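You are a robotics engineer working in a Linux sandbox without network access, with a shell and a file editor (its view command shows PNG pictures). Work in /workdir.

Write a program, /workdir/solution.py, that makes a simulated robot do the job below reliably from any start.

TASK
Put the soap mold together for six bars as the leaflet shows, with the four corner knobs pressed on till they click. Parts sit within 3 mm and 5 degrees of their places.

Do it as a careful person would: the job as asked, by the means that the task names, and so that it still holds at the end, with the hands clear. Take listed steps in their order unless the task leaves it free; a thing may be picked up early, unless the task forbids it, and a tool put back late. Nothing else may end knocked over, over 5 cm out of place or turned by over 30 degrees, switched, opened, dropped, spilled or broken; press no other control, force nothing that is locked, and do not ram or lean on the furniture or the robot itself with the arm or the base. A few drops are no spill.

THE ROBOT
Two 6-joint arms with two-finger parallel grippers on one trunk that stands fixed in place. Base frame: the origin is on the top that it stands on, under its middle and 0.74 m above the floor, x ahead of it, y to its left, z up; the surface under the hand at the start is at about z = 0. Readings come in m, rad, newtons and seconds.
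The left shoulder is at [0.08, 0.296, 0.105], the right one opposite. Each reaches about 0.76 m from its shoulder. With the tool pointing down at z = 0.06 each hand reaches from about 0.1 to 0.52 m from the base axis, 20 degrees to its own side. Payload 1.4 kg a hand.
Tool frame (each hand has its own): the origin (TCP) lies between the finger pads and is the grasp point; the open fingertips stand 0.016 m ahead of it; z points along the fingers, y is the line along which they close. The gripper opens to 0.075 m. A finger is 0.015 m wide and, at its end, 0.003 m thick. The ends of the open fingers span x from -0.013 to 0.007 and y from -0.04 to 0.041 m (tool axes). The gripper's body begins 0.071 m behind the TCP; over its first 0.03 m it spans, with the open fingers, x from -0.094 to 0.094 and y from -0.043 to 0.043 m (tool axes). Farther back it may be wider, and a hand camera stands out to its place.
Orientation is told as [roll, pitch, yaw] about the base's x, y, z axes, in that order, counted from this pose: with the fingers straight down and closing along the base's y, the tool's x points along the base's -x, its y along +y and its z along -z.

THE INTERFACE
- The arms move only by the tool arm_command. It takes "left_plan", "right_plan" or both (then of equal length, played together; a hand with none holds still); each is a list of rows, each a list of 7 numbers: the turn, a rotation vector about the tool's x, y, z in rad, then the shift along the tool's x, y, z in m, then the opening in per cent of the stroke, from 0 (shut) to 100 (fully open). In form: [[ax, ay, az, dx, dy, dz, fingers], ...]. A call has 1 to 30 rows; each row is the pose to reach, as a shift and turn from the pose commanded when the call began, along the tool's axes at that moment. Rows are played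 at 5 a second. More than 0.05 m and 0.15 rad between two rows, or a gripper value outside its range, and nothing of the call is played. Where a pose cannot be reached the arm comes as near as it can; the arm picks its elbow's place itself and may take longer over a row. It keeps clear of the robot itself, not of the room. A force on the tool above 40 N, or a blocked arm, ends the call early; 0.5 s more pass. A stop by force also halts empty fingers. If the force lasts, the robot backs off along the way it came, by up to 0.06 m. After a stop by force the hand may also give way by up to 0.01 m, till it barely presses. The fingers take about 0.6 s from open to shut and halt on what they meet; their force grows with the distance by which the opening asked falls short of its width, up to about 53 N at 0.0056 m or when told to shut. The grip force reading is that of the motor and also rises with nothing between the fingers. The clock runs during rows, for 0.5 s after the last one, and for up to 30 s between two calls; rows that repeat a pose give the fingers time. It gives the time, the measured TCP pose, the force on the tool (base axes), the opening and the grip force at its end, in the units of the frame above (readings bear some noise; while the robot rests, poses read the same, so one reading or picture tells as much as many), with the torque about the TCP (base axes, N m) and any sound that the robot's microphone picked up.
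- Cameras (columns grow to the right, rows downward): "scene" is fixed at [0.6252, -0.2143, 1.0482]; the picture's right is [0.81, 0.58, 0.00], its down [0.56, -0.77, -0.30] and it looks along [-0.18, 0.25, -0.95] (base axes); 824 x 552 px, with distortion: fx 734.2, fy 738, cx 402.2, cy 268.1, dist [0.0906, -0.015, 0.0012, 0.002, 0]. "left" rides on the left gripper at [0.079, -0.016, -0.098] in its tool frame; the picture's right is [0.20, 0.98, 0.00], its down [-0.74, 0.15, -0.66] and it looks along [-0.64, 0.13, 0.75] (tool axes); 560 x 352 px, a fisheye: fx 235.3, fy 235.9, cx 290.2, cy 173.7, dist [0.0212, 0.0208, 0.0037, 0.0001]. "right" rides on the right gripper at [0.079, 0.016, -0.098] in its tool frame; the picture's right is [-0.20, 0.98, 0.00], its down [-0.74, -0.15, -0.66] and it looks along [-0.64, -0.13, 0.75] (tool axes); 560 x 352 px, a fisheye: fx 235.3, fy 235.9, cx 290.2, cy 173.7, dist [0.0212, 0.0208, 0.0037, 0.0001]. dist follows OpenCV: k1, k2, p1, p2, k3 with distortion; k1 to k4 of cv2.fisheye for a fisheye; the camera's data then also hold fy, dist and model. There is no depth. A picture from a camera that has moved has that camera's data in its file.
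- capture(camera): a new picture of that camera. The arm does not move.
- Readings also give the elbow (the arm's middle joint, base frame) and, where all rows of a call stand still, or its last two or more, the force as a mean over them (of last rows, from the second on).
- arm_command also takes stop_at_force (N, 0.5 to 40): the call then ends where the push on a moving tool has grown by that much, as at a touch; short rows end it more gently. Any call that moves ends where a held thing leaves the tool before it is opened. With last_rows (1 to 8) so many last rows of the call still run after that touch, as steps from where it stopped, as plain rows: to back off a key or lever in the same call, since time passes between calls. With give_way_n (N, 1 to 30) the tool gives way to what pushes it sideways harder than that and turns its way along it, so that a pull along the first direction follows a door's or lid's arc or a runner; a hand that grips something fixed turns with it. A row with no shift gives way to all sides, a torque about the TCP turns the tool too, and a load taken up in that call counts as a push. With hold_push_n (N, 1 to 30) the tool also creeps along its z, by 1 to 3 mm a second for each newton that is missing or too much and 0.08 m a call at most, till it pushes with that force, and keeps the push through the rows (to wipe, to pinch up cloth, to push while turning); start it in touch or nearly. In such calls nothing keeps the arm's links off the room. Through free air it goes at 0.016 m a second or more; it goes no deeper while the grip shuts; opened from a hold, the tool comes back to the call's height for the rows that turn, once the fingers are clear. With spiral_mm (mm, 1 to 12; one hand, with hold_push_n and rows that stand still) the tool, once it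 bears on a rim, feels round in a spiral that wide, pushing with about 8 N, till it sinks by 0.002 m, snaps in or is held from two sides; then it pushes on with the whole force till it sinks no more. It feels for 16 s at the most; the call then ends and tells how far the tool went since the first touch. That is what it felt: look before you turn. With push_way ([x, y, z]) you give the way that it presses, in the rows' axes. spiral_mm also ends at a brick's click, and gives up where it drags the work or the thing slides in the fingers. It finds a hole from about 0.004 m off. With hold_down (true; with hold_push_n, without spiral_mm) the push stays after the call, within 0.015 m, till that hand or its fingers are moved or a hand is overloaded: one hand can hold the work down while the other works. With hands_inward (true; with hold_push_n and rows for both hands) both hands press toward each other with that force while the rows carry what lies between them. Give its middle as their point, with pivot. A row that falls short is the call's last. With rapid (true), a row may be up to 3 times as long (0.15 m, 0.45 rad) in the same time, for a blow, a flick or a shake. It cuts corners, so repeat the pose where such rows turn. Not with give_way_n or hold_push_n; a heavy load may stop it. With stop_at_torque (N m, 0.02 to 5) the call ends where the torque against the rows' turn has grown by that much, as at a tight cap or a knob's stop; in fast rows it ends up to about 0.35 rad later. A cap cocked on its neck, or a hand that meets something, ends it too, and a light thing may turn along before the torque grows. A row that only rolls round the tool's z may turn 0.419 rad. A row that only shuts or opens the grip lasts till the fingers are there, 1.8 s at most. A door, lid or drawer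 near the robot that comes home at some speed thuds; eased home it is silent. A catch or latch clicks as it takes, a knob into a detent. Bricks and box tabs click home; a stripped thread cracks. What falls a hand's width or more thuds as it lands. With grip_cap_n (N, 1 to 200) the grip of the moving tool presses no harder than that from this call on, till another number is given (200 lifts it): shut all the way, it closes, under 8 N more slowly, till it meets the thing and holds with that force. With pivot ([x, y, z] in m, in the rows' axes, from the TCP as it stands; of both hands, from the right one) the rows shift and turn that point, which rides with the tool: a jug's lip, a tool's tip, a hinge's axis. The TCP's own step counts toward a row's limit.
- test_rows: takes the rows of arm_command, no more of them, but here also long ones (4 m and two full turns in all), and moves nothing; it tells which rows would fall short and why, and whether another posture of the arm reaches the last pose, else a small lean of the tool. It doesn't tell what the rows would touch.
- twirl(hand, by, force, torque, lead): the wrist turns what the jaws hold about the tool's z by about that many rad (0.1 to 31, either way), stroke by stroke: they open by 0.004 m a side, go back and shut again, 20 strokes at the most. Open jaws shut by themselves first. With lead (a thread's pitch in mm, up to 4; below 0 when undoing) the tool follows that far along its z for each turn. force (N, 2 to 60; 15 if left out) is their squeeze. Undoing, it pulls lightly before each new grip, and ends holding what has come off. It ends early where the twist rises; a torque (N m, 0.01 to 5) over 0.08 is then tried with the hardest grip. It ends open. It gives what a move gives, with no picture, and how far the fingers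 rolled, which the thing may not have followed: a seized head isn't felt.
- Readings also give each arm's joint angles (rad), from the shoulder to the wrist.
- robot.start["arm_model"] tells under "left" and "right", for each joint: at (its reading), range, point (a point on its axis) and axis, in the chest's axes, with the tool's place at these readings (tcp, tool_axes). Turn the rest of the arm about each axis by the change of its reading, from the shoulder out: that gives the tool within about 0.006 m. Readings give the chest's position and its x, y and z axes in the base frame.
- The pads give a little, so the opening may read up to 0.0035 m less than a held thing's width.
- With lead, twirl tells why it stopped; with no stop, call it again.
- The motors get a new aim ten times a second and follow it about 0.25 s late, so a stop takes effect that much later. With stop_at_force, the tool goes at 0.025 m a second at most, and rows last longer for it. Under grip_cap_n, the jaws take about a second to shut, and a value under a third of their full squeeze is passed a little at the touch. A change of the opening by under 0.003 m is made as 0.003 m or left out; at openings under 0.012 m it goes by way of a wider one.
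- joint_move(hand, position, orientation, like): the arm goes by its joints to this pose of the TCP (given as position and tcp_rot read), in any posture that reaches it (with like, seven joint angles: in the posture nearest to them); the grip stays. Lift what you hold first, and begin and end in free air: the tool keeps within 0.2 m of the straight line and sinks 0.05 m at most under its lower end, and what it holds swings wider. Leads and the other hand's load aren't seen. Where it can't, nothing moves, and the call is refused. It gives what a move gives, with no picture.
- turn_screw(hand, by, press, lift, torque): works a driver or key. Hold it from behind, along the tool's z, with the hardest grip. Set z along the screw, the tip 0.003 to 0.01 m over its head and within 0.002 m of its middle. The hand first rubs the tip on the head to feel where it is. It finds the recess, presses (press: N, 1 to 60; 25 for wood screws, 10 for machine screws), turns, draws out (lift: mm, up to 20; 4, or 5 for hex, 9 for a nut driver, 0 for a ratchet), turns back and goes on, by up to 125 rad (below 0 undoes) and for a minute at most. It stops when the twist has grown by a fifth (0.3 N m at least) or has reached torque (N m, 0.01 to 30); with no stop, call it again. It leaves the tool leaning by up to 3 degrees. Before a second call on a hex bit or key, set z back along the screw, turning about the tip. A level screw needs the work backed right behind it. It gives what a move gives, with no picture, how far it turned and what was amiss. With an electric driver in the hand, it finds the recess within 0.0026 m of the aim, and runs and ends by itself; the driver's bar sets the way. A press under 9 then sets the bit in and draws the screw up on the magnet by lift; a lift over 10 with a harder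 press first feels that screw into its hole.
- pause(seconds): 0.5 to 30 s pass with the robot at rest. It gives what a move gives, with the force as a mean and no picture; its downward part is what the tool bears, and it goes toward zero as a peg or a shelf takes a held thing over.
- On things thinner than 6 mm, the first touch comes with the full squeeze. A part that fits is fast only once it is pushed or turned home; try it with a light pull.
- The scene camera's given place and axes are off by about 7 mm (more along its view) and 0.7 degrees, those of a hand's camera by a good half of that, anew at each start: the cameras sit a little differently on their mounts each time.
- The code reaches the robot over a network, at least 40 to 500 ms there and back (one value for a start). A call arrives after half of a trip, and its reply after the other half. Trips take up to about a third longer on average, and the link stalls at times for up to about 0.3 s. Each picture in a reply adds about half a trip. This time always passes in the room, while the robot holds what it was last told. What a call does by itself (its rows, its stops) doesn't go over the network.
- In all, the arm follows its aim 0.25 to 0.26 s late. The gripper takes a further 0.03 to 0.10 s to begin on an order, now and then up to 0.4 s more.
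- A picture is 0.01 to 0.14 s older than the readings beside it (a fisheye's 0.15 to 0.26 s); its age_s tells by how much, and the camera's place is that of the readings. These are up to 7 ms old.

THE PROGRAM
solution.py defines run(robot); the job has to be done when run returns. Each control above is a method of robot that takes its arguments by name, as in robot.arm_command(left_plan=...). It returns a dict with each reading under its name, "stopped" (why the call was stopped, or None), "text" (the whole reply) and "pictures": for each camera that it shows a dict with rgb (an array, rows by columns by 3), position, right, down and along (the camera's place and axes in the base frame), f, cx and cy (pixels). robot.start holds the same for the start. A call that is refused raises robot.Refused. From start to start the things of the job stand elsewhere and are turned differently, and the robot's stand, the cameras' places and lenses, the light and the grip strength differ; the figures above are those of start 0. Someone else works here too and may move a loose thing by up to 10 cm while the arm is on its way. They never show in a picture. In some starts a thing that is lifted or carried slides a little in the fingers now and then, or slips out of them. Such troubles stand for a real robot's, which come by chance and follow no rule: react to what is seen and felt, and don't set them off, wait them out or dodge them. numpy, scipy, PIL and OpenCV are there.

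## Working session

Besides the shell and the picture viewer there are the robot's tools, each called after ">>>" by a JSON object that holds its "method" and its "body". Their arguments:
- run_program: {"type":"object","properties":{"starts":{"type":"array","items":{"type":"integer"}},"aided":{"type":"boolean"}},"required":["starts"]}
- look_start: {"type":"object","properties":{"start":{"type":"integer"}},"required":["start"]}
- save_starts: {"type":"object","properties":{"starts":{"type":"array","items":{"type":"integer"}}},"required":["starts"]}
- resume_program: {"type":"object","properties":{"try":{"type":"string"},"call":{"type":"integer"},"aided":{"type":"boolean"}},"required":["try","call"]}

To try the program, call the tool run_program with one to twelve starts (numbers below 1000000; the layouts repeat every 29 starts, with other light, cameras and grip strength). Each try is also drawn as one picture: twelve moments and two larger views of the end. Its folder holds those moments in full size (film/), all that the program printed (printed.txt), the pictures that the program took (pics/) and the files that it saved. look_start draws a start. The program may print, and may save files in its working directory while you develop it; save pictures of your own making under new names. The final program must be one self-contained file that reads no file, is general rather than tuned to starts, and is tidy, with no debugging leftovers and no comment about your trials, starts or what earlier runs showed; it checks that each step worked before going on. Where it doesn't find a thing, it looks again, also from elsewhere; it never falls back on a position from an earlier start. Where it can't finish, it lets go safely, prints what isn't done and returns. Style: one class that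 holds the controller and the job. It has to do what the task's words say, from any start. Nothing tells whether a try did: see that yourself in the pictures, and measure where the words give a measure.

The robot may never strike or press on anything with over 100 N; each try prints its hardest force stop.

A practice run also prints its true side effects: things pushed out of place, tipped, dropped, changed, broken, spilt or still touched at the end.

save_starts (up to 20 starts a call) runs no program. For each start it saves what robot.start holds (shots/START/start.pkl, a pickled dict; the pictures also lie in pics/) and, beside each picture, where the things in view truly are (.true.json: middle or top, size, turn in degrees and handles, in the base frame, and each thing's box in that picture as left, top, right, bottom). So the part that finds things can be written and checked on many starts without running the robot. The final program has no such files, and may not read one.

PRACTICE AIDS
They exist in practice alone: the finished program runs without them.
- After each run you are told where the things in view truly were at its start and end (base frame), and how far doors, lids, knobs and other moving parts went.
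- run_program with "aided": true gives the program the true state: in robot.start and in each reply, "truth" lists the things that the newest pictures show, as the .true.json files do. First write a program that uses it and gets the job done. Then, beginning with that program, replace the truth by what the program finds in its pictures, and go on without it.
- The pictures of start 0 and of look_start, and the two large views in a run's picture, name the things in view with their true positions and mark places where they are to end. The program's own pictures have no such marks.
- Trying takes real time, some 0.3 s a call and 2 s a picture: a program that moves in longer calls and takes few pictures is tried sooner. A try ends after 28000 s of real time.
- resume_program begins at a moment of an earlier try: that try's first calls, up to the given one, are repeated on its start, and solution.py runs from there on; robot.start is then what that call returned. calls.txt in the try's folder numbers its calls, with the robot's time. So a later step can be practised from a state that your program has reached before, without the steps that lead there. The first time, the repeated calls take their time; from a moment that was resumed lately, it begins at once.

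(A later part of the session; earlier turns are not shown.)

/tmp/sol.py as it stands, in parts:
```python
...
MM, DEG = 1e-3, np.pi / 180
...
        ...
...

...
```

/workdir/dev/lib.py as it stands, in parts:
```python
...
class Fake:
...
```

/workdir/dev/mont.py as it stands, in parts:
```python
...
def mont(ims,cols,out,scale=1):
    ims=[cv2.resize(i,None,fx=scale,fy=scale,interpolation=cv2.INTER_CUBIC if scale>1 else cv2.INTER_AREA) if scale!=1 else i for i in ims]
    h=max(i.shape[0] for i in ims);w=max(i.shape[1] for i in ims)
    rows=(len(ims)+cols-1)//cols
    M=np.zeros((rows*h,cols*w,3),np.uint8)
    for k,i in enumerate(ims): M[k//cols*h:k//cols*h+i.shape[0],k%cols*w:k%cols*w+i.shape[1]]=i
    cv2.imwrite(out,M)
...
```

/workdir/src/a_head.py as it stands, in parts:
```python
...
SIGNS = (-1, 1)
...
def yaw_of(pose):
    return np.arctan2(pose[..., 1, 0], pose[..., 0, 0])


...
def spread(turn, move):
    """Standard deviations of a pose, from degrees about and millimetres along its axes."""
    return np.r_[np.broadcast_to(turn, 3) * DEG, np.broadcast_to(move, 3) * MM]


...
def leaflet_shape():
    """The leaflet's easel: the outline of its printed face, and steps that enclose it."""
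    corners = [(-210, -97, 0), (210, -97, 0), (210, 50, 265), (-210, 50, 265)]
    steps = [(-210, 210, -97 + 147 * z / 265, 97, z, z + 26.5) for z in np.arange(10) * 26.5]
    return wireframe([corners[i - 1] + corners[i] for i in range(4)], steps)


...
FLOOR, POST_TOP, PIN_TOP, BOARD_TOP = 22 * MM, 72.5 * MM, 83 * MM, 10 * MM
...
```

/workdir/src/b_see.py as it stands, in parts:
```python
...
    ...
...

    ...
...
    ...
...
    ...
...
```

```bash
        rows.append((carry(stand, clip * MM) / MM).T.round(3).ravel())
    return solid(rows)


def knob_outline(eye):
    """Points on the silhouette of a knob that is seen from the eye, with their steps."""
    angles = np.linspace(0, 2 * np.pi, 90, endpoint=False)
    outward = np.c_[np.cos(angles), np.sin(angles), 0 * angles]
    facing = outward @ eye > KNOB_RADIUS
    points, steps = [], []
    for side in SIGNS:
        rim = outward[facing != (side * eye[Z] > KNOB_HALF)]
        points.append(KNOB_RADIUS * rim + [0, 0, side * KNOB_HALF])
        steps.append(np.cross([0, 0, MM], rim))
    for flank in KNOB_RADIUS * outward[facing != np.roll(facing, 1)]:
        more = along_lines([(flank - [0, 0, KNOB_HALF], flank + [0, 0, KNOB_HALF])])
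        points.append(more[0])
        steps.append(more[1])
    return np.concatenate(points), np.concatenate(steps)


def hidden(points, eye, boxes, skin=0.2 * MM):
    """Which of the points the boxes hide from the eye."""
    def crossed(ends, boxes):
        ray = (eye - ends)[:, None] + 1e-12
        a, b = (boxes[:, 0] + skin - ends[:, None]) / ray, (boxes[:, 1] - skin - ends[:, None]) / ray
        enter, leave = np.minimum(a, b).max(2), np.maximum(a, b).min(2)
        return ((enter < leave) & (leave > 0) & (enter < 1)).any(1)

    suspect = crossed(points, np.array([[boxes[:, 0].min(0), boxes[:, 1].max(0)]]))
    suspect[suspect] = crossed(points[suspect], boxes)
    return suspect


def distance_to(boxes, points):
    """Signed distance from each point to the nearest box."""
    beyond = np.maximum(boxes[:, 0] - points[..., None, :], points[..., None, :] - boxes[:, 1])
    return (norm(np.maximum(beyond, 0), axis=-1) + np.minimum(beyond.max(-1), 0)).min(-1)


# ---------------------------------------------------------------- pictures

def camera_pose(shot):
    pose = shift(*shot['position'])
    pose[:3, :3] = Rotation.from_matrix(np.c_[shot['right'], shot['down'], shot['along']]).as_matrix()
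    return pose


def develop(camera, shot):
    """A picture with its lens data and a smoothed copy in which dark and bright edges weigh more alike."""
    rgb = np.asarray(shot['rgb'], np.float32)
    return Data(camera=camera, lens=shot, rgb=rgb, size=np.array(rgb.shape[1::-1]), gaps=None,
                smooth=cv2.GaussianBlur(rgb, (0, 0), 0.7))


def project(picture, points):
    """Pixels of points that are given in the camera's frame."""
    lens = picture.lens
    k = lens['dist']
    x, y, z = np.moveaxis(points, -1, 0)
    if lens['model'] == 'fisheye':
        radius = np.hypot(x, y) + 1e-9
        angle = np.arctan2(radius, z)
        square = np.minimum(angle * angle, 2.5)
        scale = angle * (1 + square * (k[0] + square * (k[1] + square * (k[2] + square * k[3])))) / radius
        u, v = x * scale, y * scale
    else:
        x, y = x / np.maximum(z, 1e-3), y / np.maximum(z, 1e-3)
        square = np.minimum(x * x + y * y, 1.5)
        scale = 1 + square * (k[0] + square * (k[1] + square * k[4]))
        u = x * scale + 2 * k[2] * x * y + k[3] * (square + 2 * x * x)
        v = y * scale + k[2] * (square + 2 * y * y) + 2 * k[3] * x * y
    return np.stack([lens['f'] * u + lens['cx'], lens['fy'] * v + lens['cy']], -1)


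def in_view(picture, pixels):
    inside = ((pixels > 2) & (pixels < picture.size - 3)).all(-1)
    if picture.lens['model'] == 'fisheye':
        inside &= norm(pixels - [picture.lens['cx'], picture.lens['cy']], axis=-1) < 1.15 * picture.lens['f']
    return inside


def sample(image, pixels, how=cv2.INTER_LINEAR):
    return cv2.remap(image, pixels.astype(np.float32), None, how, borderMode=cv2.BORDER_REPLICATE)


def nearest_edges(picture, pixels, normals, reach):
    """For each pixel, how far along its normal the best edge lies, and how clear that edge is (0 to 1)."""
    offsets = np.arange(-reach - 1, reach + 1.01, 0.5)
    line = pixels[:, None] + offsets[:, None] * normals[:, None]
    tangent = normals[:, None, ::-1] * [1, -1]
    profile = sum(sample(picture.smooth, line + side * tangent, cv2.INTER_CUBIC) for side in (-1, 0, 1)) / 3
    slope = np.sqrt(((profile[:, 2:] - profile[:, :-2]) ** 2).mean(2))
    before, peak, after, offsets = slope[:, :-2], slope[:, 1:-1], slope[:, 2:], offsets[2:-2]
    merit = np.where((peak > before) & (peak >= after), np.sqrt(peak), 0) * np.exp(-(offsets / reach) ** 2 / 0.72)
    best = np.arange(len(pixels)), merit.argmax(1)
    fine = 0.25 * (before - after)[best] / np.minimum((before - 2 * peak + after)[best], -1e-6)
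    clear = np.clip((peak[best] - 1) / 5, 0, 1) * (merit[best] > 0)
    return offsets[best[1]] + np.clip(fine, -0.5, 0.5), clear


def edge_gaps(picture):
    """For eight directions of the normal, each pixel's distance to the next edge of about that direction."""
    if picture.gaps is None:
        image = cv2.GaussianBlur(picture.smooth, (0, 0), 0.8)
        dx, dy = cv2.Sobel(image, -1, 1, 0), cv2.Sobel(image, -1, 0, 1)
        edges = cv2.Canny(dx.astype(np.int16), dy.astype(np.int16), 14, 32, L2gradient=True) > 0
        angle = np.arctan2(2 * (dx * dy).sum(2), (dx * dx - dy * dy).sum(2)) / 2
        picture.gaps = np.stack([
            cv2.distanceTransform(np.uint8(~edges | (abs(wrap(angle - k * np.pi / 8, np.pi)) > 0.36)), cv2.DIST_L2, 3)
            for k in range(8)])
    return picture.gaps


def edge_odds(picture, blur):
    """How much nearer than usual each pixel is to an edge of each direction."""
    near = np.exp(-0.5 * (np.minimum(edge_gaps(picture), 50) / blur) ** 2)
    return near - 0.7 * np.stack([cv2.blur(layer, (41, 41)) for layer in near])


def colour_cues(rgb, table):
    """Per pixel, how much it looks like the boards' wood, the walls' green, white plastic or paper, and black."""
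    red, green, blue = np.moveaxis(rgb / table, -1, 0) + 0.05
    return {'wood': np.clip(np.minimum(red - blue, 4 * (red - green) + 0.2) / red / 0.4, 0, 1),
            'green': np.clip((green - np.maximum(red, blue)) / green / 0.12, 0, 1),
            'white': np.clip(np.log(np.minimum(red, np.minimum(green, 1.15 * blue))), -0.1, 0.5),
            'black': np.clip(1.5 - np.maximum(red, np.maximum(green, blue)) / 0.5, 0, 1)}


def rim_pattern(cue, height, half_x, half_y, width=0.015):
    """Patches (cue, height, x, y, half sizes, weight) that favour a rectangle which has the cue and ends there."""
    return [patch for side, out in product(SIGNS, SIGNS) for patch in (
        (cue, height, side * (half_x + out * width / 2), 0, width / 2, half_y, -out / 4),
        (cue, height, 0, side * (half_y + out * width / 2), half_x, width / 2, -out / 4))]


def board_pattern(name):
    walls = [(stand[:2, 3], abs(stand[:2, X]) * PLATES[kind].half + 0.006) for kind, stand in STANDS[name]
             if 'wall' in kind]
    return rim_pattern('wood', BOARD_TOP, 0.115, 0.12) + [('green', 0.045, *at, *half, 0.3) for at, half in walls]


PATTERNS = {
    'base': rim_pattern('white', FLOOR, 0.11, 0.076) + [('black', FLOOR, 0, 0, 0.07, 0.04, -1)],
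    'long board': board_pattern('long board'),
    'short board': board_pattern('short board'),
    'leaflet': [('white', 0, 0, -0.097 - out * 0.008, 0.21, 0.008, -out / 2) for out in SIGNS]
    + [('white', 0.04, side * (0.21 + out * 0.008), -0.075, 0.008, 0.02, -out / 4) for side in SIGNS for out in SIGNS]
    + [('white', z, 0, 0.555 * z - 0.097, 0.2, 0.02, 0.3) for z in (0.05, 0.12)]
    + [('wood', 0, 0, -0.05, 0.2, 0.04, -0.5)]}
E
python3 - <<'E'
import re
s=open('/workdir/src/a_head.py').read()
i=s.index('def board_shape(stands)');j=s.index('def leaflet_shape')
open('/workdir/src/a_head.py','w').write(s[:i]+s[j:])
E
cat > src/b_see.py <<'E'


# ---------------------------------------------------------------- the robot and its job

OPEN = 0.075
CELL = 0.005
FLAT = (0.05, 0.05)


class MoldAssembler:
    """Sees, moves and does the job. Frames are named: the hands, their cameras and the things."""

    def __init__(self, robot):
        self.robot, self.reading = robot, robot.start
        self.random = np.random.default_rng(0)
        self.state, self.cov, self.frames = np.zeros(0), np.zeros((0, 0)), {}
        self.joints, self.offsets, self.plays, self.seen_from = {}, {}, {}, {}
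        self.command, self.opening, self.parked = {}, {}, {}
        self.seated = []
        shots = robot.start['pictures']
        self.add('scene', None, camera_pose(shots['scene']), spread(0.6, (6, 6, 12)))
        for hand in SIDE:
            self.joints[hand] = self.seen_from[hand] = joints_for(hand, self.read_pose(hand))
            self.offsets[hand], self.plays[hand] = self.allot(np.full(6, 2.2 * DEG)), self.allot(PLAY)
            self.add(hand, None, EYE, TOOL_PLAY)
            self.add(hand + ' camera', hand, inv(self.read_pose(hand)) @ camera_pose(shots[hand]),
                     spread(0.4, (2.5, 2.5, 4)))

    # ------------------------------------------------------------ what is known

    def allot(self, sigmas):
        """Adds unknowns to the filter and returns where they are."""
        start = len(self.state)
        self.state = np.r_[self.state, 0 * sigmas]
        self.cov = np.pad(self.cov, (0, len(sigmas)))
        self.cov[start:, start:] = np.diag(sigmas ** 2)
        return slice(start, len(self.state))

    def add(self, name, parent, pose, sigmas, shape=None):
        """Puts a frame at a pose in its parent, forgetting where it was."""
        if name not in self.frames:
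            self.frames[name] = Data(slot=self.allot(sigmas), shape=shape)
        frame = self.frames[name]
        frame.parent, frame.rest, frame.shape = parent, pose, shape or frame.shape
        self.state[frame.slot] = self.cov[frame.slot] = self.cov[:, frame.slot] = 0
        self.doubt(name, sigmas)

    def doubt(self, name, sigmas):
        slot = self.frames[name].slot
        self.cov[slot, slot] += np.diag(sigmas ** 2)

    def fade(self, slot, sigmas, keep):
        """Lets an error that comes and goes be forgotten in part."""
        self.state[slot] *= keep
        self.cov[slot] *= keep
        self.cov[:, slot] *= keep
        self.cov[slot, slot] += np.diag(sigmas ** 2) * (1 - keep ** 2)

    def bias(self, hand):
        return self.state[self.offsets[hand]] + self.state[self.plays[hand]]

    def pose(self, name, within=None):
        return self.locate(name)[0] if within is None else inv(self.locate(within)[0]) @ self.locate(name)[0]

    def locate(self, name):
        """A frame's true pose, and the twist about the origin that each unknown gives it."""
        if name is None:
            return EYE, np.zeros((6, len(self.state)))
        frame = self.frames[name]
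        pose, twists = self.locate(frame.parent)
        if name in SIDE:
            links = arm_frames(name, self.joints[name] + self.bias(name))
            pose, axes = links[6], links[range(6), :3, AXES]
            twists[:, self.offsets[name]] = twists[:, self.plays[name]] = np.c_[axes, np.cross(links[:6, :3, 3], axes)].T
        pose = pose @ frame.rest @ from_vector(self.state[frame.slot])
        own = twists[:, frame.slot]
        own[:3, :3] = own[3:, 3:] = pose[:3, :3]
        own[3:, :3] = np.cross(pose[:3, 3], pose[:3, :3].T).T
        return pose, twists

    def things(self):
        return [name for name, frame in self.frames.items() if frame.shape and len(frame.shape.boxes)]

    def on(self, parent):
        return [name for name in self.things() if self.frames[name].parent == parent]

    def read_pose(self, hand):
        pose = shift(*self.reading[hand + '_position'])
        pose[:3, :3] = Rotation.from_euler('xyz', self.reading[hand + '_tcp_rot']).as_matrix()
        return pose @ DOWN

    def gap(self, hand):
        return self.reading[hand + '_finger_gap']

    # ------------------------------------------------------------ matching pictures

    def snap(self, camera):
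        if camera in SIDE:
            keep = np.exp(-0.03 - norm(self.joints[camera] - self.seen_from[camera]) / 0.5)
            self.fade(self.plays[camera], PLAY, keep)
            self.fade(self.frames[camera].slot, TOOL_PLAY, keep)
            self.seen_from[camera] = self.joints[camera]
        shot = self.robot.capture(camera=camera)['pictures'][camera]
        return develop(camera + ' camera' if camera in SIDE else camera, shot)

    def concealed(self, camera, points, owner=None):
        """Which points the things or the arms hide from a camera."""
        eye = self.pose(camera)[None, :3, 3]
        gone = np.zeros(len(points), bool)
        covers = [(name, self.frames[name].shape.boxes, 0.2 * MM) for name in self.things()
                  if name != owner or self.frames[name].shape.kind == 'solid']
        for hand in SIDE:
            if self.frames[camera].parent == hand:
                covers.append((hand, gripper_boxes(self.gap(hand) + 2 * MM), -1.5 * MM))
                continue
            middles, radii = arm_balls(hand, self.joints[hand] + self.bias(hand), self.gap(hand))
            rays, ends = points - eye, middles - eye
            share = np.clip(rays @ ends.T / (rays ** 2).sum(1)[:, None], 0, 1)
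            gone |= (norm(share[..., None] * rays[:, None] - ends, axis=2) < radii + 8 * MM).any(1)
        for name, boxes, skin in covers:
            back = inv(self.pose(name))
            gone[~gone] = hidden(carry(back, points[~gone]), carry(back, eye)[0], boxes, skin)
        return gone

    def outline(self, picture, name):
        """Edge points of a thing that should show in the picture, some pixels apart, with their steps."""
        shape, view = self.frames[name].shape, self.pose(name, picture.camera)
        points, steps = knob_outline(inv(view)[:3, 3]) if shape is KNOB else (shape.points, shape.steps)
        pixels = project(picture, carry(view, points))
        pitch = norm(project(picture, carry(view, points + steps)) - pixels, axis=1)
        keep = in_view(picture, pixels) & (np.arange(len(points)) * 0.618034 % 1 < pitch / (1.5 if shape is KNOB else 4))
        if len(shape.boxes):
            keep[keep] = ~self.concealed(picture.camera, carry(self.pose(name), points[keep]), name)
        return points[keep], steps[keep]

    def imaged(self, picture, name, points, steps):
        """Where edge points fall in the picture, their normals there, and how the unknowns move them in space."""
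        (pose, twists), (camera, camera_twists) = self.locate(name), self.locate(picture.camera)
        view = inv(camera) @ pose
        seen = carry(view, points)
        pixels = project(picture, seen)
        normals = (project(picture, carry(view, points + 0.1 * steps)) - pixels)[:, ::-1] * [-1, 1]
        twists = twists - camera_twists
        turns = camera[:3, :3].T @ twists[:3]
        moves = camera[:3, :3].T @ (twists[3:] + np.cross(twists[:3].T, camera[:3, 3]).T)
        return Data(seen=seen, pixels=pixels, normals=normals / (norm(normals, axis=1)[:, None] + 1e-12),
                    twists=np.r_[turns, moves])

    def guesses(self, picture, names):
        """States that lay the outlines near edges, evolved from all that the present doubt allows."""
        values, vectors = np.linalg.eigh(self.cov)
        root = vectors * np.sqrt(np.maximum(values, 0))
        seen, normals, motion = [], [], []
        for name in names:
            points, steps = self.outline(picture, name)
            some = self.random.permutation(len(points))[:max(60, 360 // len(names))]
            edge = self.imaged(picture, name, points[some], steps[some])
            twists = (edge.twists @ root).T
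            seen.append(edge.seen)
            normals.append(edge.normals)
            motion.append(np.cross(twists[:, None, :3], edge.seen) + twists[:, None, 3:])
        seen, normals, motion = np.concatenate(seen), np.concatenate(normals), np.concatenate(motion, 1)
        if len(seen) < 20:
            return []
        swing = (motion / norm(seen, axis=1)[:, None]).reshape(len(root), -1) * picture.lens['f'] / np.sqrt(len(seen))
        basis, sizes, _ = np.linalg.svd(swing, full_matrices=False)
        if sizes[0] < 1.5:
            return []
        basis, sizes = basis[:, sizes > 0.5], sizes[sizes > 0.5]
        motion = np.float32(basis.T @ motion.reshape(len(root), -1))
        sector = np.int32(np.round(np.arctan2(normals[:, 1], normals[:, 0]) * 8 / np.pi)) % 8
        crowd = 1.3 * self.random.standard_normal((1500, len(sizes)))
        for blur in np.geomspace(np.clip(sizes[0] / 2.5, 1.5, 9), 1.5, 3):
            odds = edge_odds(picture, blur)
            for _ in range(4):
                pixels = project(picture, np.float32(seen) + (np.float32(crowd) @ motion).reshape(len(crowd), -1, 3))
                column, row = np.moveaxis(np.int32(np.clip(pixels + 0.5, 0, picture.size - 1)), -1, 0)
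                merit = 120 * (odds[sector, row, column] * in_view(picture, pixels)).mean(1) - (crowd ** 2).sum(1) / 2
                best = crowd[np.argsort(-merit)[:90]]
                a, b, c = best[self.random.integers(len(best), size=(3, 400))]
                crowd = np.r_[best, a + 0.5 * (b - c)]
        distinct = []
        for one in best:
            if all(norm((one - other) * sizes) > 3 for other in distinct):
                distinct.append(one)
        return [self.state + root @ basis @ one for one in distinct[:3]]

    def refine(self, picture, names, start):
        """Pulls the outlines onto the picture's edges from a state. Leaves the filter as it was."""
        prior, self.state = self.state, start
        unit = np.eye(len(prior))
        for turn, reach in enumerate((4, 3, 3, 2, 2, 2)):
            if turn in (0, 3):
                outlines = {name: self.outline(picture, name) for name in names}
            fit = Data(information={}, quality={}, counts={}, score=0)
            pull = 0 * prior
            for name, (points, steps) in outlines.items():
                fit.counts[name], fit.quality[name] = len(points), 0
                if len(points) < 8:
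                    continue
                edge = self.imaged(picture, name, points, steps)
                miss, clear = nearest_edges(picture, edge.pixels, edge.normals, reach)
                slopes = np.stack([((project(picture, edge.seen + step) - edge.pixels) * edge.normals).sum(1) / 1e-5
                                   for step in 1e-5 * np.eye(3)], 1)
                slopes = np.c_[np.cross(edge.seen, slopes), slopes]
                weighted = slopes.T * clear / (1 + (miss / (0.35 * reach)) ** 2) / (0.5 * reach) ** 2
                fit.information[name] = edge.twists.T @ (weighted @ slopes) @ edge.twists
                pull += edge.twists.T @ (weighted @ miss)
                hits = np.sqrt(clear) * np.exp(-miss ** 2 / 1.6)
                fit.quality[name] = hits.mean()
                fit.score += 0.5 * (hits - 0.35).sum()
            information = sum(fit.information.values(), 0 * unit)
            gain = np.linalg.solve(information @ self.cov + unit, pull + information @ (self.state - prior))
            self.state = prior + self.cov @ gain
        fit.state, self.state = self.state, prior
        fit.score -= gain @ self.cov @ gain / 2
        return fit

    def match(self, picture, names):
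        starts = [self.state] + self.guesses(picture, names)
        return max((self.refine(picture, names, start) for start in starts), key=lambda fit: fit.score)

    def learn(self, picture, names, fit=None):
        """Matches things in a picture, learns from those that fit and returns their names."""
        fit = fit or self.match(picture, names)
        good = [name for name in names if fit.quality[name] > GOOD_FIT]
        if good and any(name not in good for name in fit.information):
            fit = self.refine(picture, good, fit.state)
        if good:
            information = sum(fit.information.values(), 0 * self.cov)
            cov = np.linalg.solve(self.cov @ information + np.eye(len(self.state)), self.cov)
            self.state, self.cov = fit.state, (cov + cov.T) / 2
        return good

    # ------------------------------------------------------------ searching the table

    def overhead(self, picture, cell=CELL):
        """Returns the table's grid and a function that lays a colour cue, as seen at some height, onto it."""
        grid = np.stack(np.meshgrid(np.arange(-0.1, 1.1, cell), np.arange(-0.5, 0.8, cell), indexing='ij'), -1)
        view = inv(self.pose(picture.camera))

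        def lay(image, height):
            pixels = project(picture, carry(view, np.dstack([grid, np.full(grid.shape[:2], height)])))
            return sample(image, pixels), in_view(picture, pixels)

        colours, seen = lay(picture.smooth, 0)
        colours = colours[seen & (abs(grid - [0.45, 0]) < [0.35, 0.3]).all(2)]
        tint = colours[:, 0] / (colours[:, 2] + 1)
        cues = colour_cues(picture.smooth, np.median(colours[tint < np.percentile(tint, 60)], 0))
        return grid, lambda cue, height: np.multiply(*lay(np.float32(cues[cue]), height))

    def candidates(self, picture, name, near=None):
        """The likeliest poses of a flat-standing thing, by its colours."""
        grid, lay = self.overhead(picture)
        layers = {key: lay(*key) for key in {patch[:2] for patch in PATTERNS[name]}}
        span = np.arange(-50, 51) * CELL
        best, best_yaw = np.full(grid.shape[:2], -9.), np.zeros(grid.shape[:2])
        for yaw in np.arange(0, 180 if name == 'base' else 360, 5) * DEG:
            u, v = np.add.outer(span * np.cos(yaw), span * np.sin(yaw)), np.add.outer(-span * np.sin(yaw), span * np.cos(yaw))
            kernels = dict.fromkeys(layers, 0)
            for cue, height, x, y, half_x, half_y, weight in PATTERNS[name]:
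                patch = (abs(u - x) < half_x) & (abs(v - y) < half_y)
                kernels[cue, height] += weight * patch / patch.sum()
            votes = sum(cv2.filter2D(layers[key], -1, np.float32(kernels[key]), borderType=cv2.BORDER_CONSTANT)
                        for key in layers)
            best, best_yaw = np.maximum(best, votes), np.where(votes > best, yaw, best_yaw)
        if near is not None:
            best[norm(grid - near, axis=2) > 0.2] = -9
        poses = []
        for _ in range(3):
            cell = np.unravel_index(best.argmax(), best.shape)
            poses.append(planar(*grid[cell], best_yaw[cell]))
            best[norm(grid - grid[cell], axis=2) < 0.03] = -9
        return poses

    def find(self, picture, name):
        """Searches the scene picture for the base, a board or the leaflet. Tells whether it is there."""
        before = self.pose(name) if name in self.frames else None
        poses = self.candidates(picture, name, None if before is None else before[:2, 3])
        loose = spread(FLAT + (3,), (6, 6, 0.2))
        if before is None:
            self.add(name, None, EYE, loose, SHAPES[name])
            for index, (kind, stand) in enumerate(STANDS.get(name, ())):
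                self.add(f'{kind} {index}', name, stand, IN_CLIPS, PLATES[kind])
        elif name != 'leaflet':
            period = np.pi if name == 'base' else np.pi / 2
            poses = [planar(*pose[:2, 3], yaw_of(before) + wrap(yaw_of(pose) - yaw_of(before), period))
                     for pose in poses]
        else:
            poses = poses
        if before is None and name in STANDS:
            poses = [pose @ spin(Z, turn) for pose in poses for turn in (0, np.pi)]
        names, trials = [name] + [part for part in self.on(name) if self.frames[part].shape is not KNOB], []
        for pose in poses + ([] if before is None else [before]):
            self.add(name, None, pose, loose)
            trials.append((self.match(picture, names).score, pose))
        self.add(name, None, max(trials, key=lambda trial: trial[0])[1], loose)
        if name in self.learn(picture, names):
            return True
        if before is not None:
            self.add(name, None, before, loose)
        return False
E
cat >> src/a_head.py <<'E'
SHAPES = {'base': base_shape(), 'long board': board_shape('long board'), 'short board': board_shape('short board'),
          'leaflet': leaflet_shape()}
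PLAY, TOOL_PLAY = np.full(6, 0.3 * DEG), spread(0.1, 0.8)
IN_CLIPS = spread((1.5, 0.1, 0.5), (1.5, 0.6, 0.1))
GOOD_FIT = 0.45
E
cat > dev/lib.py <<'E'
import sys,os,glob,pickle,json,time,cv2,numpy as np
sys.path.insert(0,'/workdir/dev')
np.set_printoptions(precision=3,suppress=True,linewidth=170)
src=''.join(open(f).read() for f in sorted(glob.glob('/workdir/src/[a-e]_*.py')))
open('/tmp/sol.py','w').write(src)
exec(compile(src,'/tmp/sol.py','exec'))
from mont import mont
class Fake:
    def __init__(s,n): s.start=pickle.load(open(f'/workdir/shots/{n}/start.pkl','rb'));s.true=json.load(open(f'/workdir/shots/{n}/pics/000_scene.true.json'))['things']
    def capture(s,camera): return {'pictures':s.start['pictures']}
def overlay(m,pic,names,s=2):
    im=cv2.resize(np.uint8(pic.rgb[:,:,::-1]),None,fx=s,fy=s,interpolation=cv2.INTER_CUBIC)
    for k,n in enumerate(names):
        p,st=m.outline(pic,n)
        if len(p):
            for u in m.imaged(pic,n,p,st).pixels: cv2.circle(im,(int((u[0]+.5)*s),int((u[1]+.5)*s)),1 if s>1.5 else 0,[(0,0,255),(255,0,0),(0,255,255),(255,0,255)][k%4],-1)
    return im
E
cat > dev/t1.py <<'E'
from lib import *
for n in map(int,sys.argv[1:]):
    r=Fake(n);m=MoldAssembler(r);pic=m.snap('scene');t=time.time();o=f'{n:2d} '
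    fk=max(abs(joints_for(h,m.read_pose(h))-__import__('kin').canon(h,r.start[h+'_joint angles'])).max() for h in SIDE)
    for name in ('long board','short board','base','leaflet'):
        okk=m.find(pic,name)
    f=m.refine(pic,['long board','short board','base','leaflet'],m.state)
    for name,tn in (('long board','parts board'),('short board','parts board'),('base','soap mold base'),('leaflet','soap mold leaflet')):
        T=m.pose(name);c=[x for x in r.true if x['name']==tn]
        if not c: o+='   ?   ';continue
        c=min(c,key=lambda x:norm(T[:2,3]-x['centre'][:2]));e=(T[:2,3]-c['centre'][:2])*1000
        o+=f"| {e[0]:4.0f} {e[1]:4.0f} {np.degrees(wrap(yaw_of(T)-c.get('yaw',0)*DEG,np.pi if name=='base' else 2*np.pi)):5.1f} q{f.quality[name]:.2f} "
    print(o,f'{time.time()-t:.1f}s fk{fk:.3f}',flush=True)
    cv2.imwrite(f'/tmp/o{n}.png',overlay(m,pic,m.things()))
E
cd dev; export OMP_NUM_THREADS=1 OPENBLAS_NUM_THREADS=1; (python3 t1.py $(seq 0 15) > /tmp/a.txt 2>&1 & python3 t1.py $(seq 16 31) > /tmp/b.txt 2>&1; wait); cat /tmp/a.txt /tmp/b.txt
```

```text
 0 |    4    7  -0.1 q0.86 |    2   11  -0.7 q0.82 |    3    8  -0.7 q0.84 |  134  115  85.8 q0.48  8.4s fk0.001
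 1 |    8   -5  -0.1 q0.84 |    6   -2  -0.3 q0.82 |  124  276 -38.0 q0.55 |  160  123  80.4 q0.66  7.7s fk0.002
 2 |   -5   11  -0.3 q0.82 |   -3   14  -0.2 q0.82 |   -5   13  -0.5 q0.86    ?    7.4s fk0.003
 3 |   -6    2   0.0 q0.88 |   -9    1   0.1 q0.78 |   -7    1   0.1 q0.78 | -236 -718 -180.0 q0.00  7.5s fk0.001
 4 |    3   -5  -0.3 q0.81 |   -2   -2  -0.3 q0.80 |    1   -5  -0.0 q0.82 | -315 -714 -178.0 q0.00  7.1s fk0.002
 5 |  560   15  -8.6 q0.86 |   -0    7  -0.0 q0.81 |    3    5  -0.5 q0.79 | -354 -694 179.0 q0.23  7.4s fk0.002
 6 |  551    8  -7.1 q0.74 |  -10    5   1.1 q0.79 |   -8    9   1.0 q0.83 | -275 -657 -179.0 q0.09  7.5s fk0.001
 7 |   -5    0  -0.1 q0.77 |   -8   -1  -0.1 q0.76 |   -6   -1  -0.3 q0.88 |  132  104  82.4 q0.65  7.7s fk0.001
 8 |  -10  -15   0.4 q0.83 |  -14  -21   0.4 q0.79 |  -11  -19   0.7 q0.74 | -266 -749 -180.0 q0.00  7.8s fk0.003
 9 |  539   20   0.4 q0.86 |   -6    6   0.2 q0.82 |   -3    5   0.5 q0.83 |  -32   91   4.0 q0.33  7.8s fk0.001
10 |   -5    6   1.0 q0.82 |   -8   -7   1.5 q0.74 |   -4   -1   1.5 q0.78 |  397  203   2.4 q0.89  7.9s fk0.002
11 |   -3    2   0.4 q0.85 |   -6   -4   0.8 q0.86 |   -4   -3   0.4 q0.80 | -428 -627   0.0 q0.20  8.1s fk0.002
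12 |    0    4   0.2 q0.82 |   -3    2   0.2 q0.85 |   -1    2   0.0 q0.87 | -312 -753 -177.0 q0.16  7.5s fk0.002
13 |   -8   -8  -0.0 q0.85 |  -10   -7  -0.1 q0.74 |   -9   -7  -0.1 q0.80 | -215  187   5.0 q0.30  7.0s fk0.002
14 |   18    0  -0.9 q0.80 |   16    3  -0.2 q0.81 |   17    1   0.1 q0.75 | -184 -688 -180.0 q0.19  6.4s fk0.002
15 |  523    7  -3.0 q0.78 |  -21   -4   0.7 q0.80 |  -18   -1   0.7 q0.81 | -259 -722 178.0 q0.00  6.8s fk0.002
16 |   -9   -1   0.4 q0.85 |  -12   -4   0.3 q0.79 |   -9   -3   0.2 q0.82 |  116  103  87.0 q0.42  8.4s fk0.001
17 |   -3    7   0.1 q0.76 |   -6    5   0.6 q0.87 |   -5    5   0.5 q0.88 | -328 -527   5.5 q0.48  7.5s fk0.001
18 |   -5    7   0.3 q0.77 |   -6    6   0.1 q0.82 |   -5    5   0.1 q0.83 |   71   92  99.0 q0.41  7.4s fk0.001
19 |   11    1  -0.4 q0.86 |    8    2  -0.2 q0.81 |    9    1  -0.4 q0.83 | -134  188 -180.0 q0.45  7.9s fk0.002
20 |    5   -6   0.3 q0.78 |    0   -5  -0.0 q0.75 |    3   -6  -0.5 q0.82 | -345 -658 -180.0 q0.00  7.2s fk0.002
21 |  536   -2  -9.2 q0.76 |    6    2   0.2 q0.74 |    6    2   0.7 q0.88 | -369  334 -10.0 q0.06  8.0s fk0.002
22 |    3   13   1.8 q0.81 |  -13   14   1.7 q0.77 |   -7   12   1.2 q0.85    ?    7.8s fk0.001
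23 |   12    0  -0.1 q0.81 |    7   -2   0.1 q0.81 |   10   -2   0.2 q0.80 |  371  201   0.8 q0.53  7.5s fk0.001
24 |    6    2  -1.0 q0.77 |    3    8  -0.6 q0.80 |    4    4  -1.0 q0.86 | -279   45 -153.1 q0.45  7.9s fk0.002
25 |   -6  -10  -0.9 q0.81 |   -2   -6  -0.4 q0.83 |   -4   -8  -0.0 q0.86    ?    7.9s fk0.002
26 |   -7   13   0.5 q0.82 |  -11    7   0.7 q0.77 |   -9   10   0.5 q0.80 | -380 -703 -179.0 q0.00  7.4s fk0.002
27 |  -13    3   0.4 q0.84 |  -15    0   0.4 q0.83 |  -13    1  -0.1 q0.88 |   94   31  91.0 q0.30  8.8s fk0.002
28 |   -0   -0  -0.1 q0.87 |   -4    1  -0.1 q0.83 |   -1    0  -0.5 q0.84 | -425 -663 -180.0 q0.21  7.4s fk0.001
29 |    1    9   0.2 q0.87 |   -1   10  -0.6 q0.79 |    1    8  -0.5 q0.75 | -230  203   7.3 q0.44  7.1s fk0.002
30 |   -6    1   0.9 q0.75 |   -7   -6   0.5 q0.81 |   -7   -2   0.5 q0.83 |    3  265 105.0 q0.43  7.5s fk0.003
31 |   -0    5  -0.1 q0.83 |   -0    8   0.0 q0.79 |   -1    7  -0.3 q0.85    ?    7.0s fk0.001
```

```bash
cd /workdir; python3 - <<'E'
s=open('src/a_head.py').read()
s=s.replace("""white plastic or paper, and black.\"\"\"
    red, green, blue = np.moveaxis(rgb / table, -1, 0) + 0.05
""","""white plastic, print, and black.\"\"\"
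    red, green, blue = np.moveaxis(np.float32(rgb / table), -1, 0) + 0.05
    grey = np.minimum(green, 1.15 * blue)
    paper = cv2.morphologyEx(grey, cv2.MORPH_CLOSE, np.ones((9, 9)))
""")
s=s.replace("""            'white': np.clip(np.log(np.minimum(red, np.minimum(green, 1.15 * blue))), -0.1, 0.5),
""","""            'white': np.clip(np.log(np.minimum(red, grey)), -0.1, 0.5),
            'print': np.clip((paper - grey) / paper / 0.15 - 0.3, 0, 1) * np.clip((paper - 0.95) / 0.15, 0, 1),
""")
i=s.index("    'leaflet': [('white'");j=s.index("SHAPES = ")
s=s[:i]+"""    'leaflet': [('white', 0, 0, -0.097 - out * 0.008, 0.21, 0.008, -out / 2) for out in SIGNS]
    + [patch for z in (0.03, 0.09, 0.15, 0.21) for patch in (
        ('print', z, 0, 0.555 * z - 0.097, 0.2, 0.016, 1), ('print', z, -0.24, 0.555 * z - 0.097, 0.025, 0.016, -0.2),
        ('print', z, 0.24, 0.555 * z - 0.097, 0.025, 0.016, -0.2))]}
"""+s[j:]
s=s.replace("[('black', FLOOR, 0, 0, 0.07, 0.04, -1)]","[('print', FLOOR, 0, 0, 0.12, 0.09, -0.5)]")
open('src/a_head.py','w').write(s)
E
cd dev; sed -i 's/^        okk=m.find(pic,name)/        okk=m.find(pic,name)/' t1.py; export OMP_NUM_THREADS=1 OPENBLAS_NUM_THREADS=1; (python3 t1.py $(seq 0 15) > /tmp/a.txt 2>&1 & python3 t1.py $(seq 16 31) > /tmp/b.txt 2>&1; wait); cat /tmp/a.txt /tmp/b.txt | cut -c1-3,50-
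```

```text
 0 2 |    3    7  -0.7 q0.85 |   24   -3 159.8 q0.49  7.2s fk0.001
 1 1 |    6    1  -0.3 q0.83 |   55   72 -179.8 q0.52  6.7s fk0.002
 2 3 |   -6   13  -0.4 q0.85    ?    7.1s fk0.003
 3 8 |   -7    1   0.1 q0.79 |  -17   75 157.0 q0.69  6.5s fk0.001
 4 0 |    2   -4  -0.1 q0.82 |   29  -64 179.2 q0.49  6.5s fk0.002
 5 1 |    3    5  -0.6 q0.78 |   66    6 179.4 q0.55  6.4s fk0.002
 6 9 |   -8    9   1.0 q0.83 |  140  -42 -139.0 q0.30  7.0s fk0.001
 7 6 |   -6   -2  -0.3 q0.88 |   23   17 134.0 q0.38  7.0s fk0.001
 8 9 |  -11  -18   0.5 q0.74 |  -97   91 -179.9 q0.74  7.3s fk0.003
 9 2 |   -3    5   0.5 q0.83 |  -12   -4 -176.0 q0.39  7.6s fk0.001
10 6 |    1   -0   0.5 q0.78 |  -30   -9 -179.0 q0.39  8.5s fk0.002
11 6 |   -3   -1   0.2 q0.79 | -121  107 -179.5 q0.62  8.4s fk0.002
12 5 |   -0    2  -0.1 q0.87 |   57  -25 162.2 q0.46  8.9s fk0.002
13 4 |   -9   -6  -0.1 q0.80 |   66  101 179.6 q0.74  8.9s fk0.002
14 1 |   15    1   0.3 q0.75 |   14   53 165.1 q0.57  8.1s fk0.002
15 8 |  -19   -1   0.7 q0.80 |  -20  -41 180.0 q0.52  8.4s fk0.002
16 9 |   -9   -3   0.2 q0.82 |   -4   48 152.0 q0.35  7.2s fk0.001
17 0 |   -2    9   0.3 q0.88 |   53   33 130.0 q0.34  6.9s fk0.001
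18 2 |   -6   12   0.2 q0.82 |  -11   -7 179.7 q0.60  6.7s fk0.001
19 1 |    9    1  -0.4 q0.83 |   41   63 135.0 q0.29  6.6s fk0.002
20 5 |    3   -5  -0.4 q0.83 |    3  -72 171.5 q0.49  6.3s fk0.002
21 4 |    6    2   0.7 q0.88 |   92  111 -179.6 q0.60  6.6s fk0.002
22 4 |  -12   12   1.2 q0.85    ?    7.1s fk0.001
23 2 |    7   -9  -0.0 q0.80 |  -52  101 -179.7 q0.71  6.8s fk0.001
24 0 |    3    4  -0.9 q0.86 |   58   17 124.1 q0.45  7.0s fk0.002
25 3 |   -3   -6   0.1 q0.87    ?    7.3s fk0.002
26 7 |   -9   10   0.5 q0.80 |   40  -13 156.0 q0.43  8.3s fk0.002
27 3 |  -12    1  -0.2 q0.88 |   50   -8 177.3 q0.49  8.5s fk0.002
28 3 |   -3   -1  -0.4 q0.84 |   85    9 176.3 q0.54  8.3s fk0.001
29 9 |    1    8  -0.6 q0.75 |  -31  -28 170.0 q0.32  9.4s fk0.002
30 1 |   -7   -2   0.5 q0.83 | -137  165 135.0 q0.42  9.2s fk0.003
31 9 |   -3    8  -0.1 q0.84    ?    8.5s fk0.001
```

```bash
cd /workdir; python3 - <<'E'
s=open('src/b_see.py').read()
s=s.replace("""                        for key in layers)
""","""                        for key in layers)
            if name == 'leaflet':
                towards = self.pose(picture.camera)[:2, 3] - grid
                votes[towards @ [np.sin(yaw), -np.cos(yaw)] < 0.5 * norm(towards, axis=2)] = -9
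""")
s=s.replace("""        else:
            poses = poses
""","")
open('src/b_see.py','w').write(s)
E
cd dev; export OMP_NUM_THREADS=1 OPENBLAS_NUM_THREADS=1; (python3 t1.py $(seq 0 15) > /tmp/a.txt 2>&1 & python3 t1.py $(seq 16 31) > /tmp/b.txt 2>&1; wait); cat /tmp/a.txt /tmp/b.txt | cut -c1-3,75-; python3 mont.py 3 0.4 /tmp/o{0,2,3,13,22,30}.png
```

```text
 0  |    5   21   0.1 q0.84  8.9s fk0.001
 1  |   11    8   0.2 q0.88  8.2s fk0.002
 2     ?    8.1s fk0.003
 3  |   -6   26  -6.0 q0.64  9.2s fk0.001
 4  |   14   78   1.6 q0.61  8.1s fk0.002
 5  |    3   42  -1.2 q0.72  8.0s fk0.002
 6  |  -10    8   1.1 q0.92  8.5s fk0.001
 7  |   -6    1   1.1 q0.85  8.9s fk0.001
 8  |  -24   -3   0.5 q0.85  8.6s fk0.003
 9  |   -0   16   1.4 q0.75  8.6s fk0.001
10  |   -3   14   0.3 q0.82  8.1s fk0.002
11  |  -14   44   0.6 q0.54  8.0s fk0.002
12  |   -1    3   0.9 q0.90  8.1s fk0.002
13  |    0   37 -15.0 q0.31  8.5s fk0.002
14  |   45  113  -8.7 q0.57  7.2s fk0.002
15  |  -15   82   8.1 q0.47  7.8s fk0.002
16  |    3   11  -0.6 q0.79  8.7s fk0.001
17  |    0   16  -0.4 q0.85  8.3s fk0.001
18  |   -9  122  -1.0 q0.17  8.4s fk0.001
19  |   40   80   7.0 q0.48  9.1s fk0.002
20  |   17   92   0.3 q0.56  8.4s fk0.002
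21  |   19   12   1.3 q0.77  8.2s fk0.002
22     ?    8.4s fk0.001
23  |   12   41  -3.9 q0.49  8.1s fk0.001
24  |   10   14  -0.7 q0.89  8.5s fk0.002
25     ?    8.8s fk0.002
26  |   12  102   0.1 q0.74  7.9s fk0.002
27  |  -15   11   0.3 q0.89  8.3s fk0.002
28  |   -6   40  -1.3 q0.65  7.6s fk0.001
29  |   39  137 -10.0 q0.30  8.2s fk0.002
30  |   13   20 -25.0 q0.29  8.2s fk0.003
31     ?    8.0s fk0.001
```

View /workdir/dev/m.png

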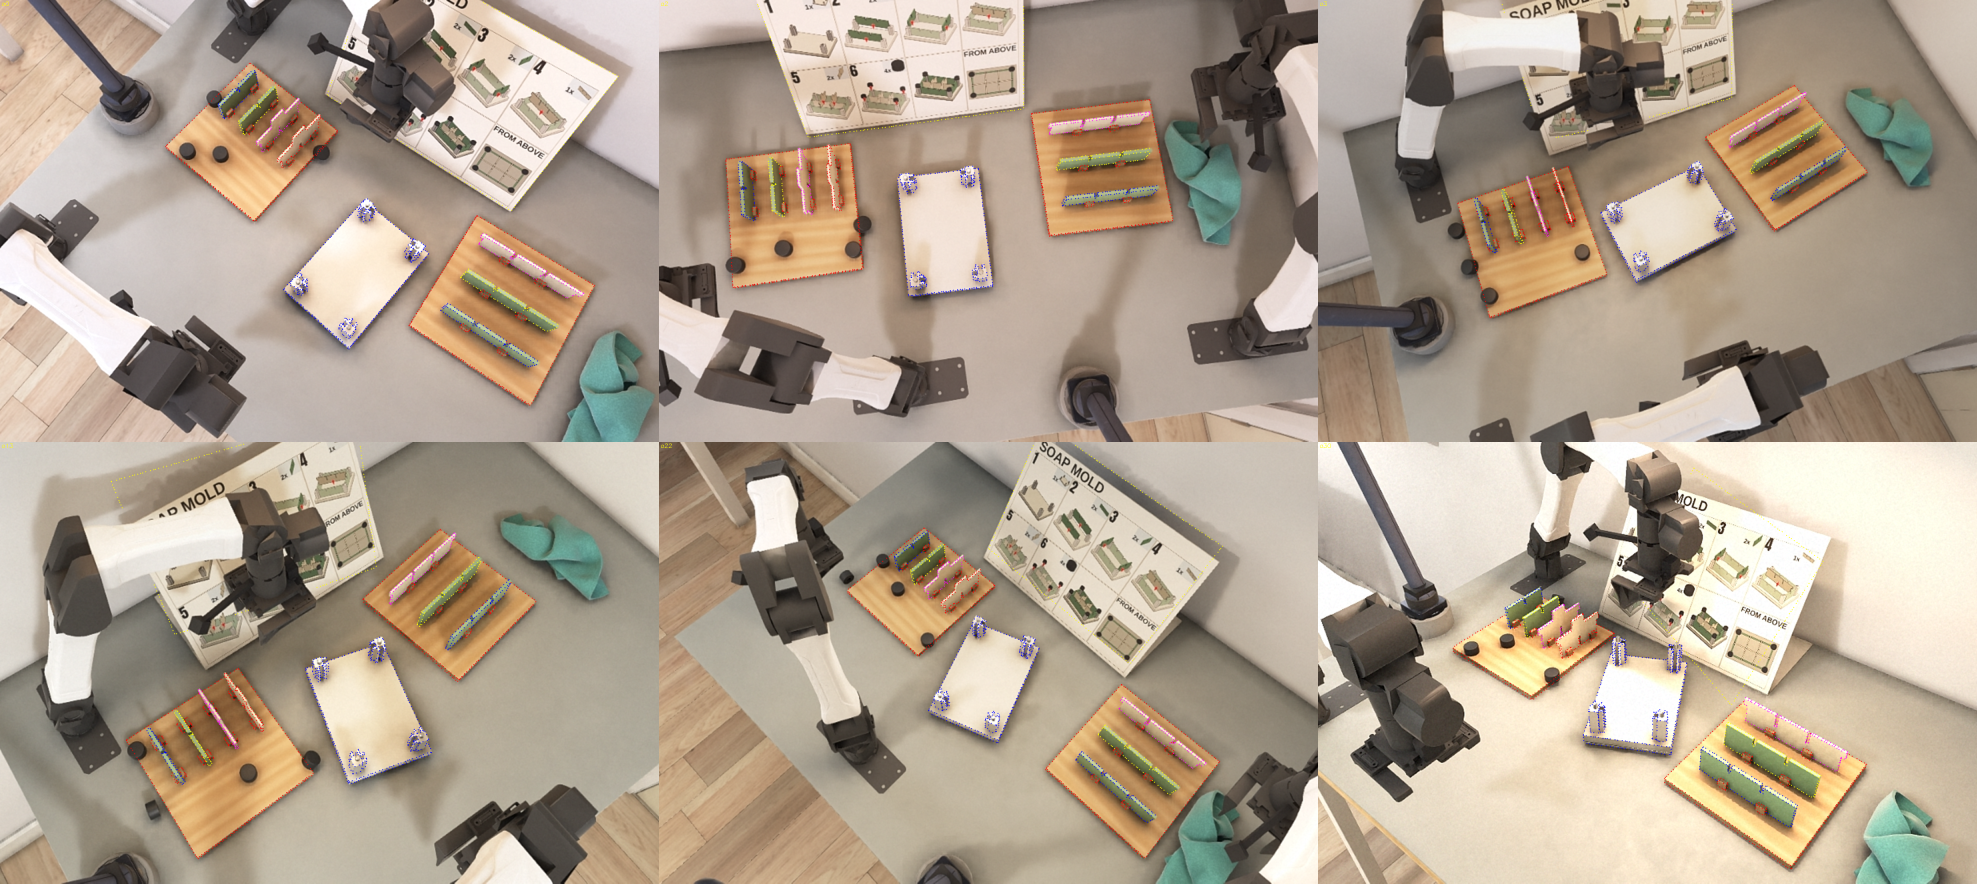

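```bash
cd /workdir; python3 - <<'E'
s=open('src/a_head.py').read()
s=s.replace("[('white', 0, 0, -0.097 - out * 0.008, 0.21, 0.008, -out / 2) for out in SIGNS]","[('white', 0, 0, -0.09 - out * 0.01, 0.21, 0.01, -2 * out) for out in SIGNS]")
s=s.replace("corners = [(-210, -97, 0), (210, -97, 0), (210, 50, 265), (-210, 50, 265)]","corners = [(-210, -90, 3), (210, -90, 3), (210, 55, 262), (-210, 55, 262)]")
open('src/a_head.py','w').write(s)
s=open('src/b_see.py').read()
s=s.replace("loose = spread(FLAT + (3,), (6, 6, 0.2))","loose = spread(FLAT + (4,), (25, 15, 0.2) if name == 'leaflet' else (6, 6, 0.2))")
open('src/b_see.py','w').write(s)
E
cd dev; export OMP_NUM_THREADS=1 OPENBLAS_NUM_THREADS=1; (python3 t1.py $(seq 0 15) > /tmp/a.txt 2>&1 & python3 t1.py $(seq 16 31) > /tmp/b.txt 2>&1; wait); cat /tmp/a.txt /tmp/b.txt | cut -c1-3,52-100
```

```text
 0 |    3    8  -0.7 q0.85 |    6   14   0.0 q0.93  
 1 |    6    0  -0.4 q0.83 |    9   -4   0.2 q0.81  
 2 |   -6   13  -0.4 q0.86    ?    8.2s fk0.003
 3 |   -7    1   0.2 q0.78 |   -9   -9   0.4 q0.84  
 4 |    1   -5   0.0 q0.82 |    6   73   2.7 q0.66  
 5 |    3    6  -0.6 q0.78 |    4   40  -1.0 q0.71  
 6 |   -8    9   1.0 q0.82 |    7   98   3.6 q0.58  
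 7 |   -6   -2  -0.3 q0.88 |   -3   93   3.0 q0.59  
 8 |  -12  -15   0.7 q0.73 |   -7   18   0.0 q0.67  
 9 |   -3    7   0.5 q0.83 |   -1   13   0.8 q0.93  
10 |    1    0   0.5 q0.78 |   -1    4   0.2 q0.89  
11 |   -5   -1   0.5 q0.79 |   -7    4   0.5 q0.92  
12 |   -1    2  -0.0 q0.87 |   -1   -7   0.9 q0.92  
13 |   -8   -4  -0.3 q0.79 |   -7    1  -0.1 q0.92  
14 |   17    1   0.0 q0.75 |   47  108  -9.9 q0.54  
15 |  -18   -1   0.7 q0.81 |  -13   88   2.0 q0.60  
16 |   -9   -2   0.3 q0.82 |   -6   53   1.4 q0.55  
17 |   -2   10   0.3 q0.88 |   -2   -1   0.1 q0.88  
18 |   -5    6   0.2 q0.83 |   -7   13  -0.4 q0.92  
19 |    9    1  -0.4 q0.83 |   41   83   5.0 q0.44  
20 |    3   -6  -0.4 q0.82 |   21   80   0.7 q0.62  
21 |    6    3   0.4 q0.88 |   10    8   0.5 q0.93  
22 |  -11    9   1.2 q0.84    ?    8.0s fk0.001
23 |    8   -7   0.1 q0.80 |   21   47   1.8 q0.58  
24 |    4    5  -1.0 q0.86 |    7   -7  -0.7 q0.86  
25 |   -1   -7   0.0 q0.86    ?    8.4s fk0.002
26 |   -8   11   0.4 q0.80 |    3   92   0.5 q0.66  
27 |  -13    1  -0.1 q0.87 |  -14    7   0.3 q0.97  
28 |   -2    2  -0.5 q0.84 |    0    7  -0.6 q0.91  
29 |   -1    8  -0.7 q0.75 |   15  141  -2.2 q0.52  
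30 |   -6   -2   0.5 q0.83 |  -43  119   1.9 q0.49  
31 |   -3    7  -0.1 q0.85    ?    7.8s fk0.001
```

```bash
cd /workdir/dev; cat > t2.py <<'E'
from lib import *
ims=[]
for n in (7,26,29,30):
    r=Fake(n);m=MoldAssembler(r);pic=m.snap('scene');g,lay=m.overhead(pic)
    c=[x for x in r.true if 'leaflet' in x['name']][0]
    print(n,c['centre'],[ (p[:2,3].round(3),round(yaw_of(p)/DEG)) for p in m.candidates(pic,'leaflet')])
    ims+=[cv2.cvtColor(np.uint8(np.clip(x,0,1)*255).T[::-1],cv2.COLOR_GRAY2BGR) for x in ((lay('white',0)+0.1)/0.6,lay('print',0.1))]
mont(ims,4,'m.png',1.6)
E
python3 t2.py
```

```text
7 [0.487, 0.348, 0.133] [(array([0.495, 0.445]), 5), (array([0.62 , 0.455]), 5), (array([0.65 , 0.455]), 5)]
26 [0.525, 0.348, 0.133] [(array([0.71, 0.46]), 5), (array([0.585, 0.445]), 10), (array([0.66 , 0.455]), 5)]
29 [0.491, 0.348, 0.133] [(array([0.505, 0.4  ]), -15), (array([0.53 , 0.485]), -10), (array([0.475, 0.405]), -20)]
30 [0.472, 0.345, 0.133] [(array([0.43, 0.55]), -15), (array([0.4  , 0.555]), -15), (array([0.47 , 0.505]), 10)]
```

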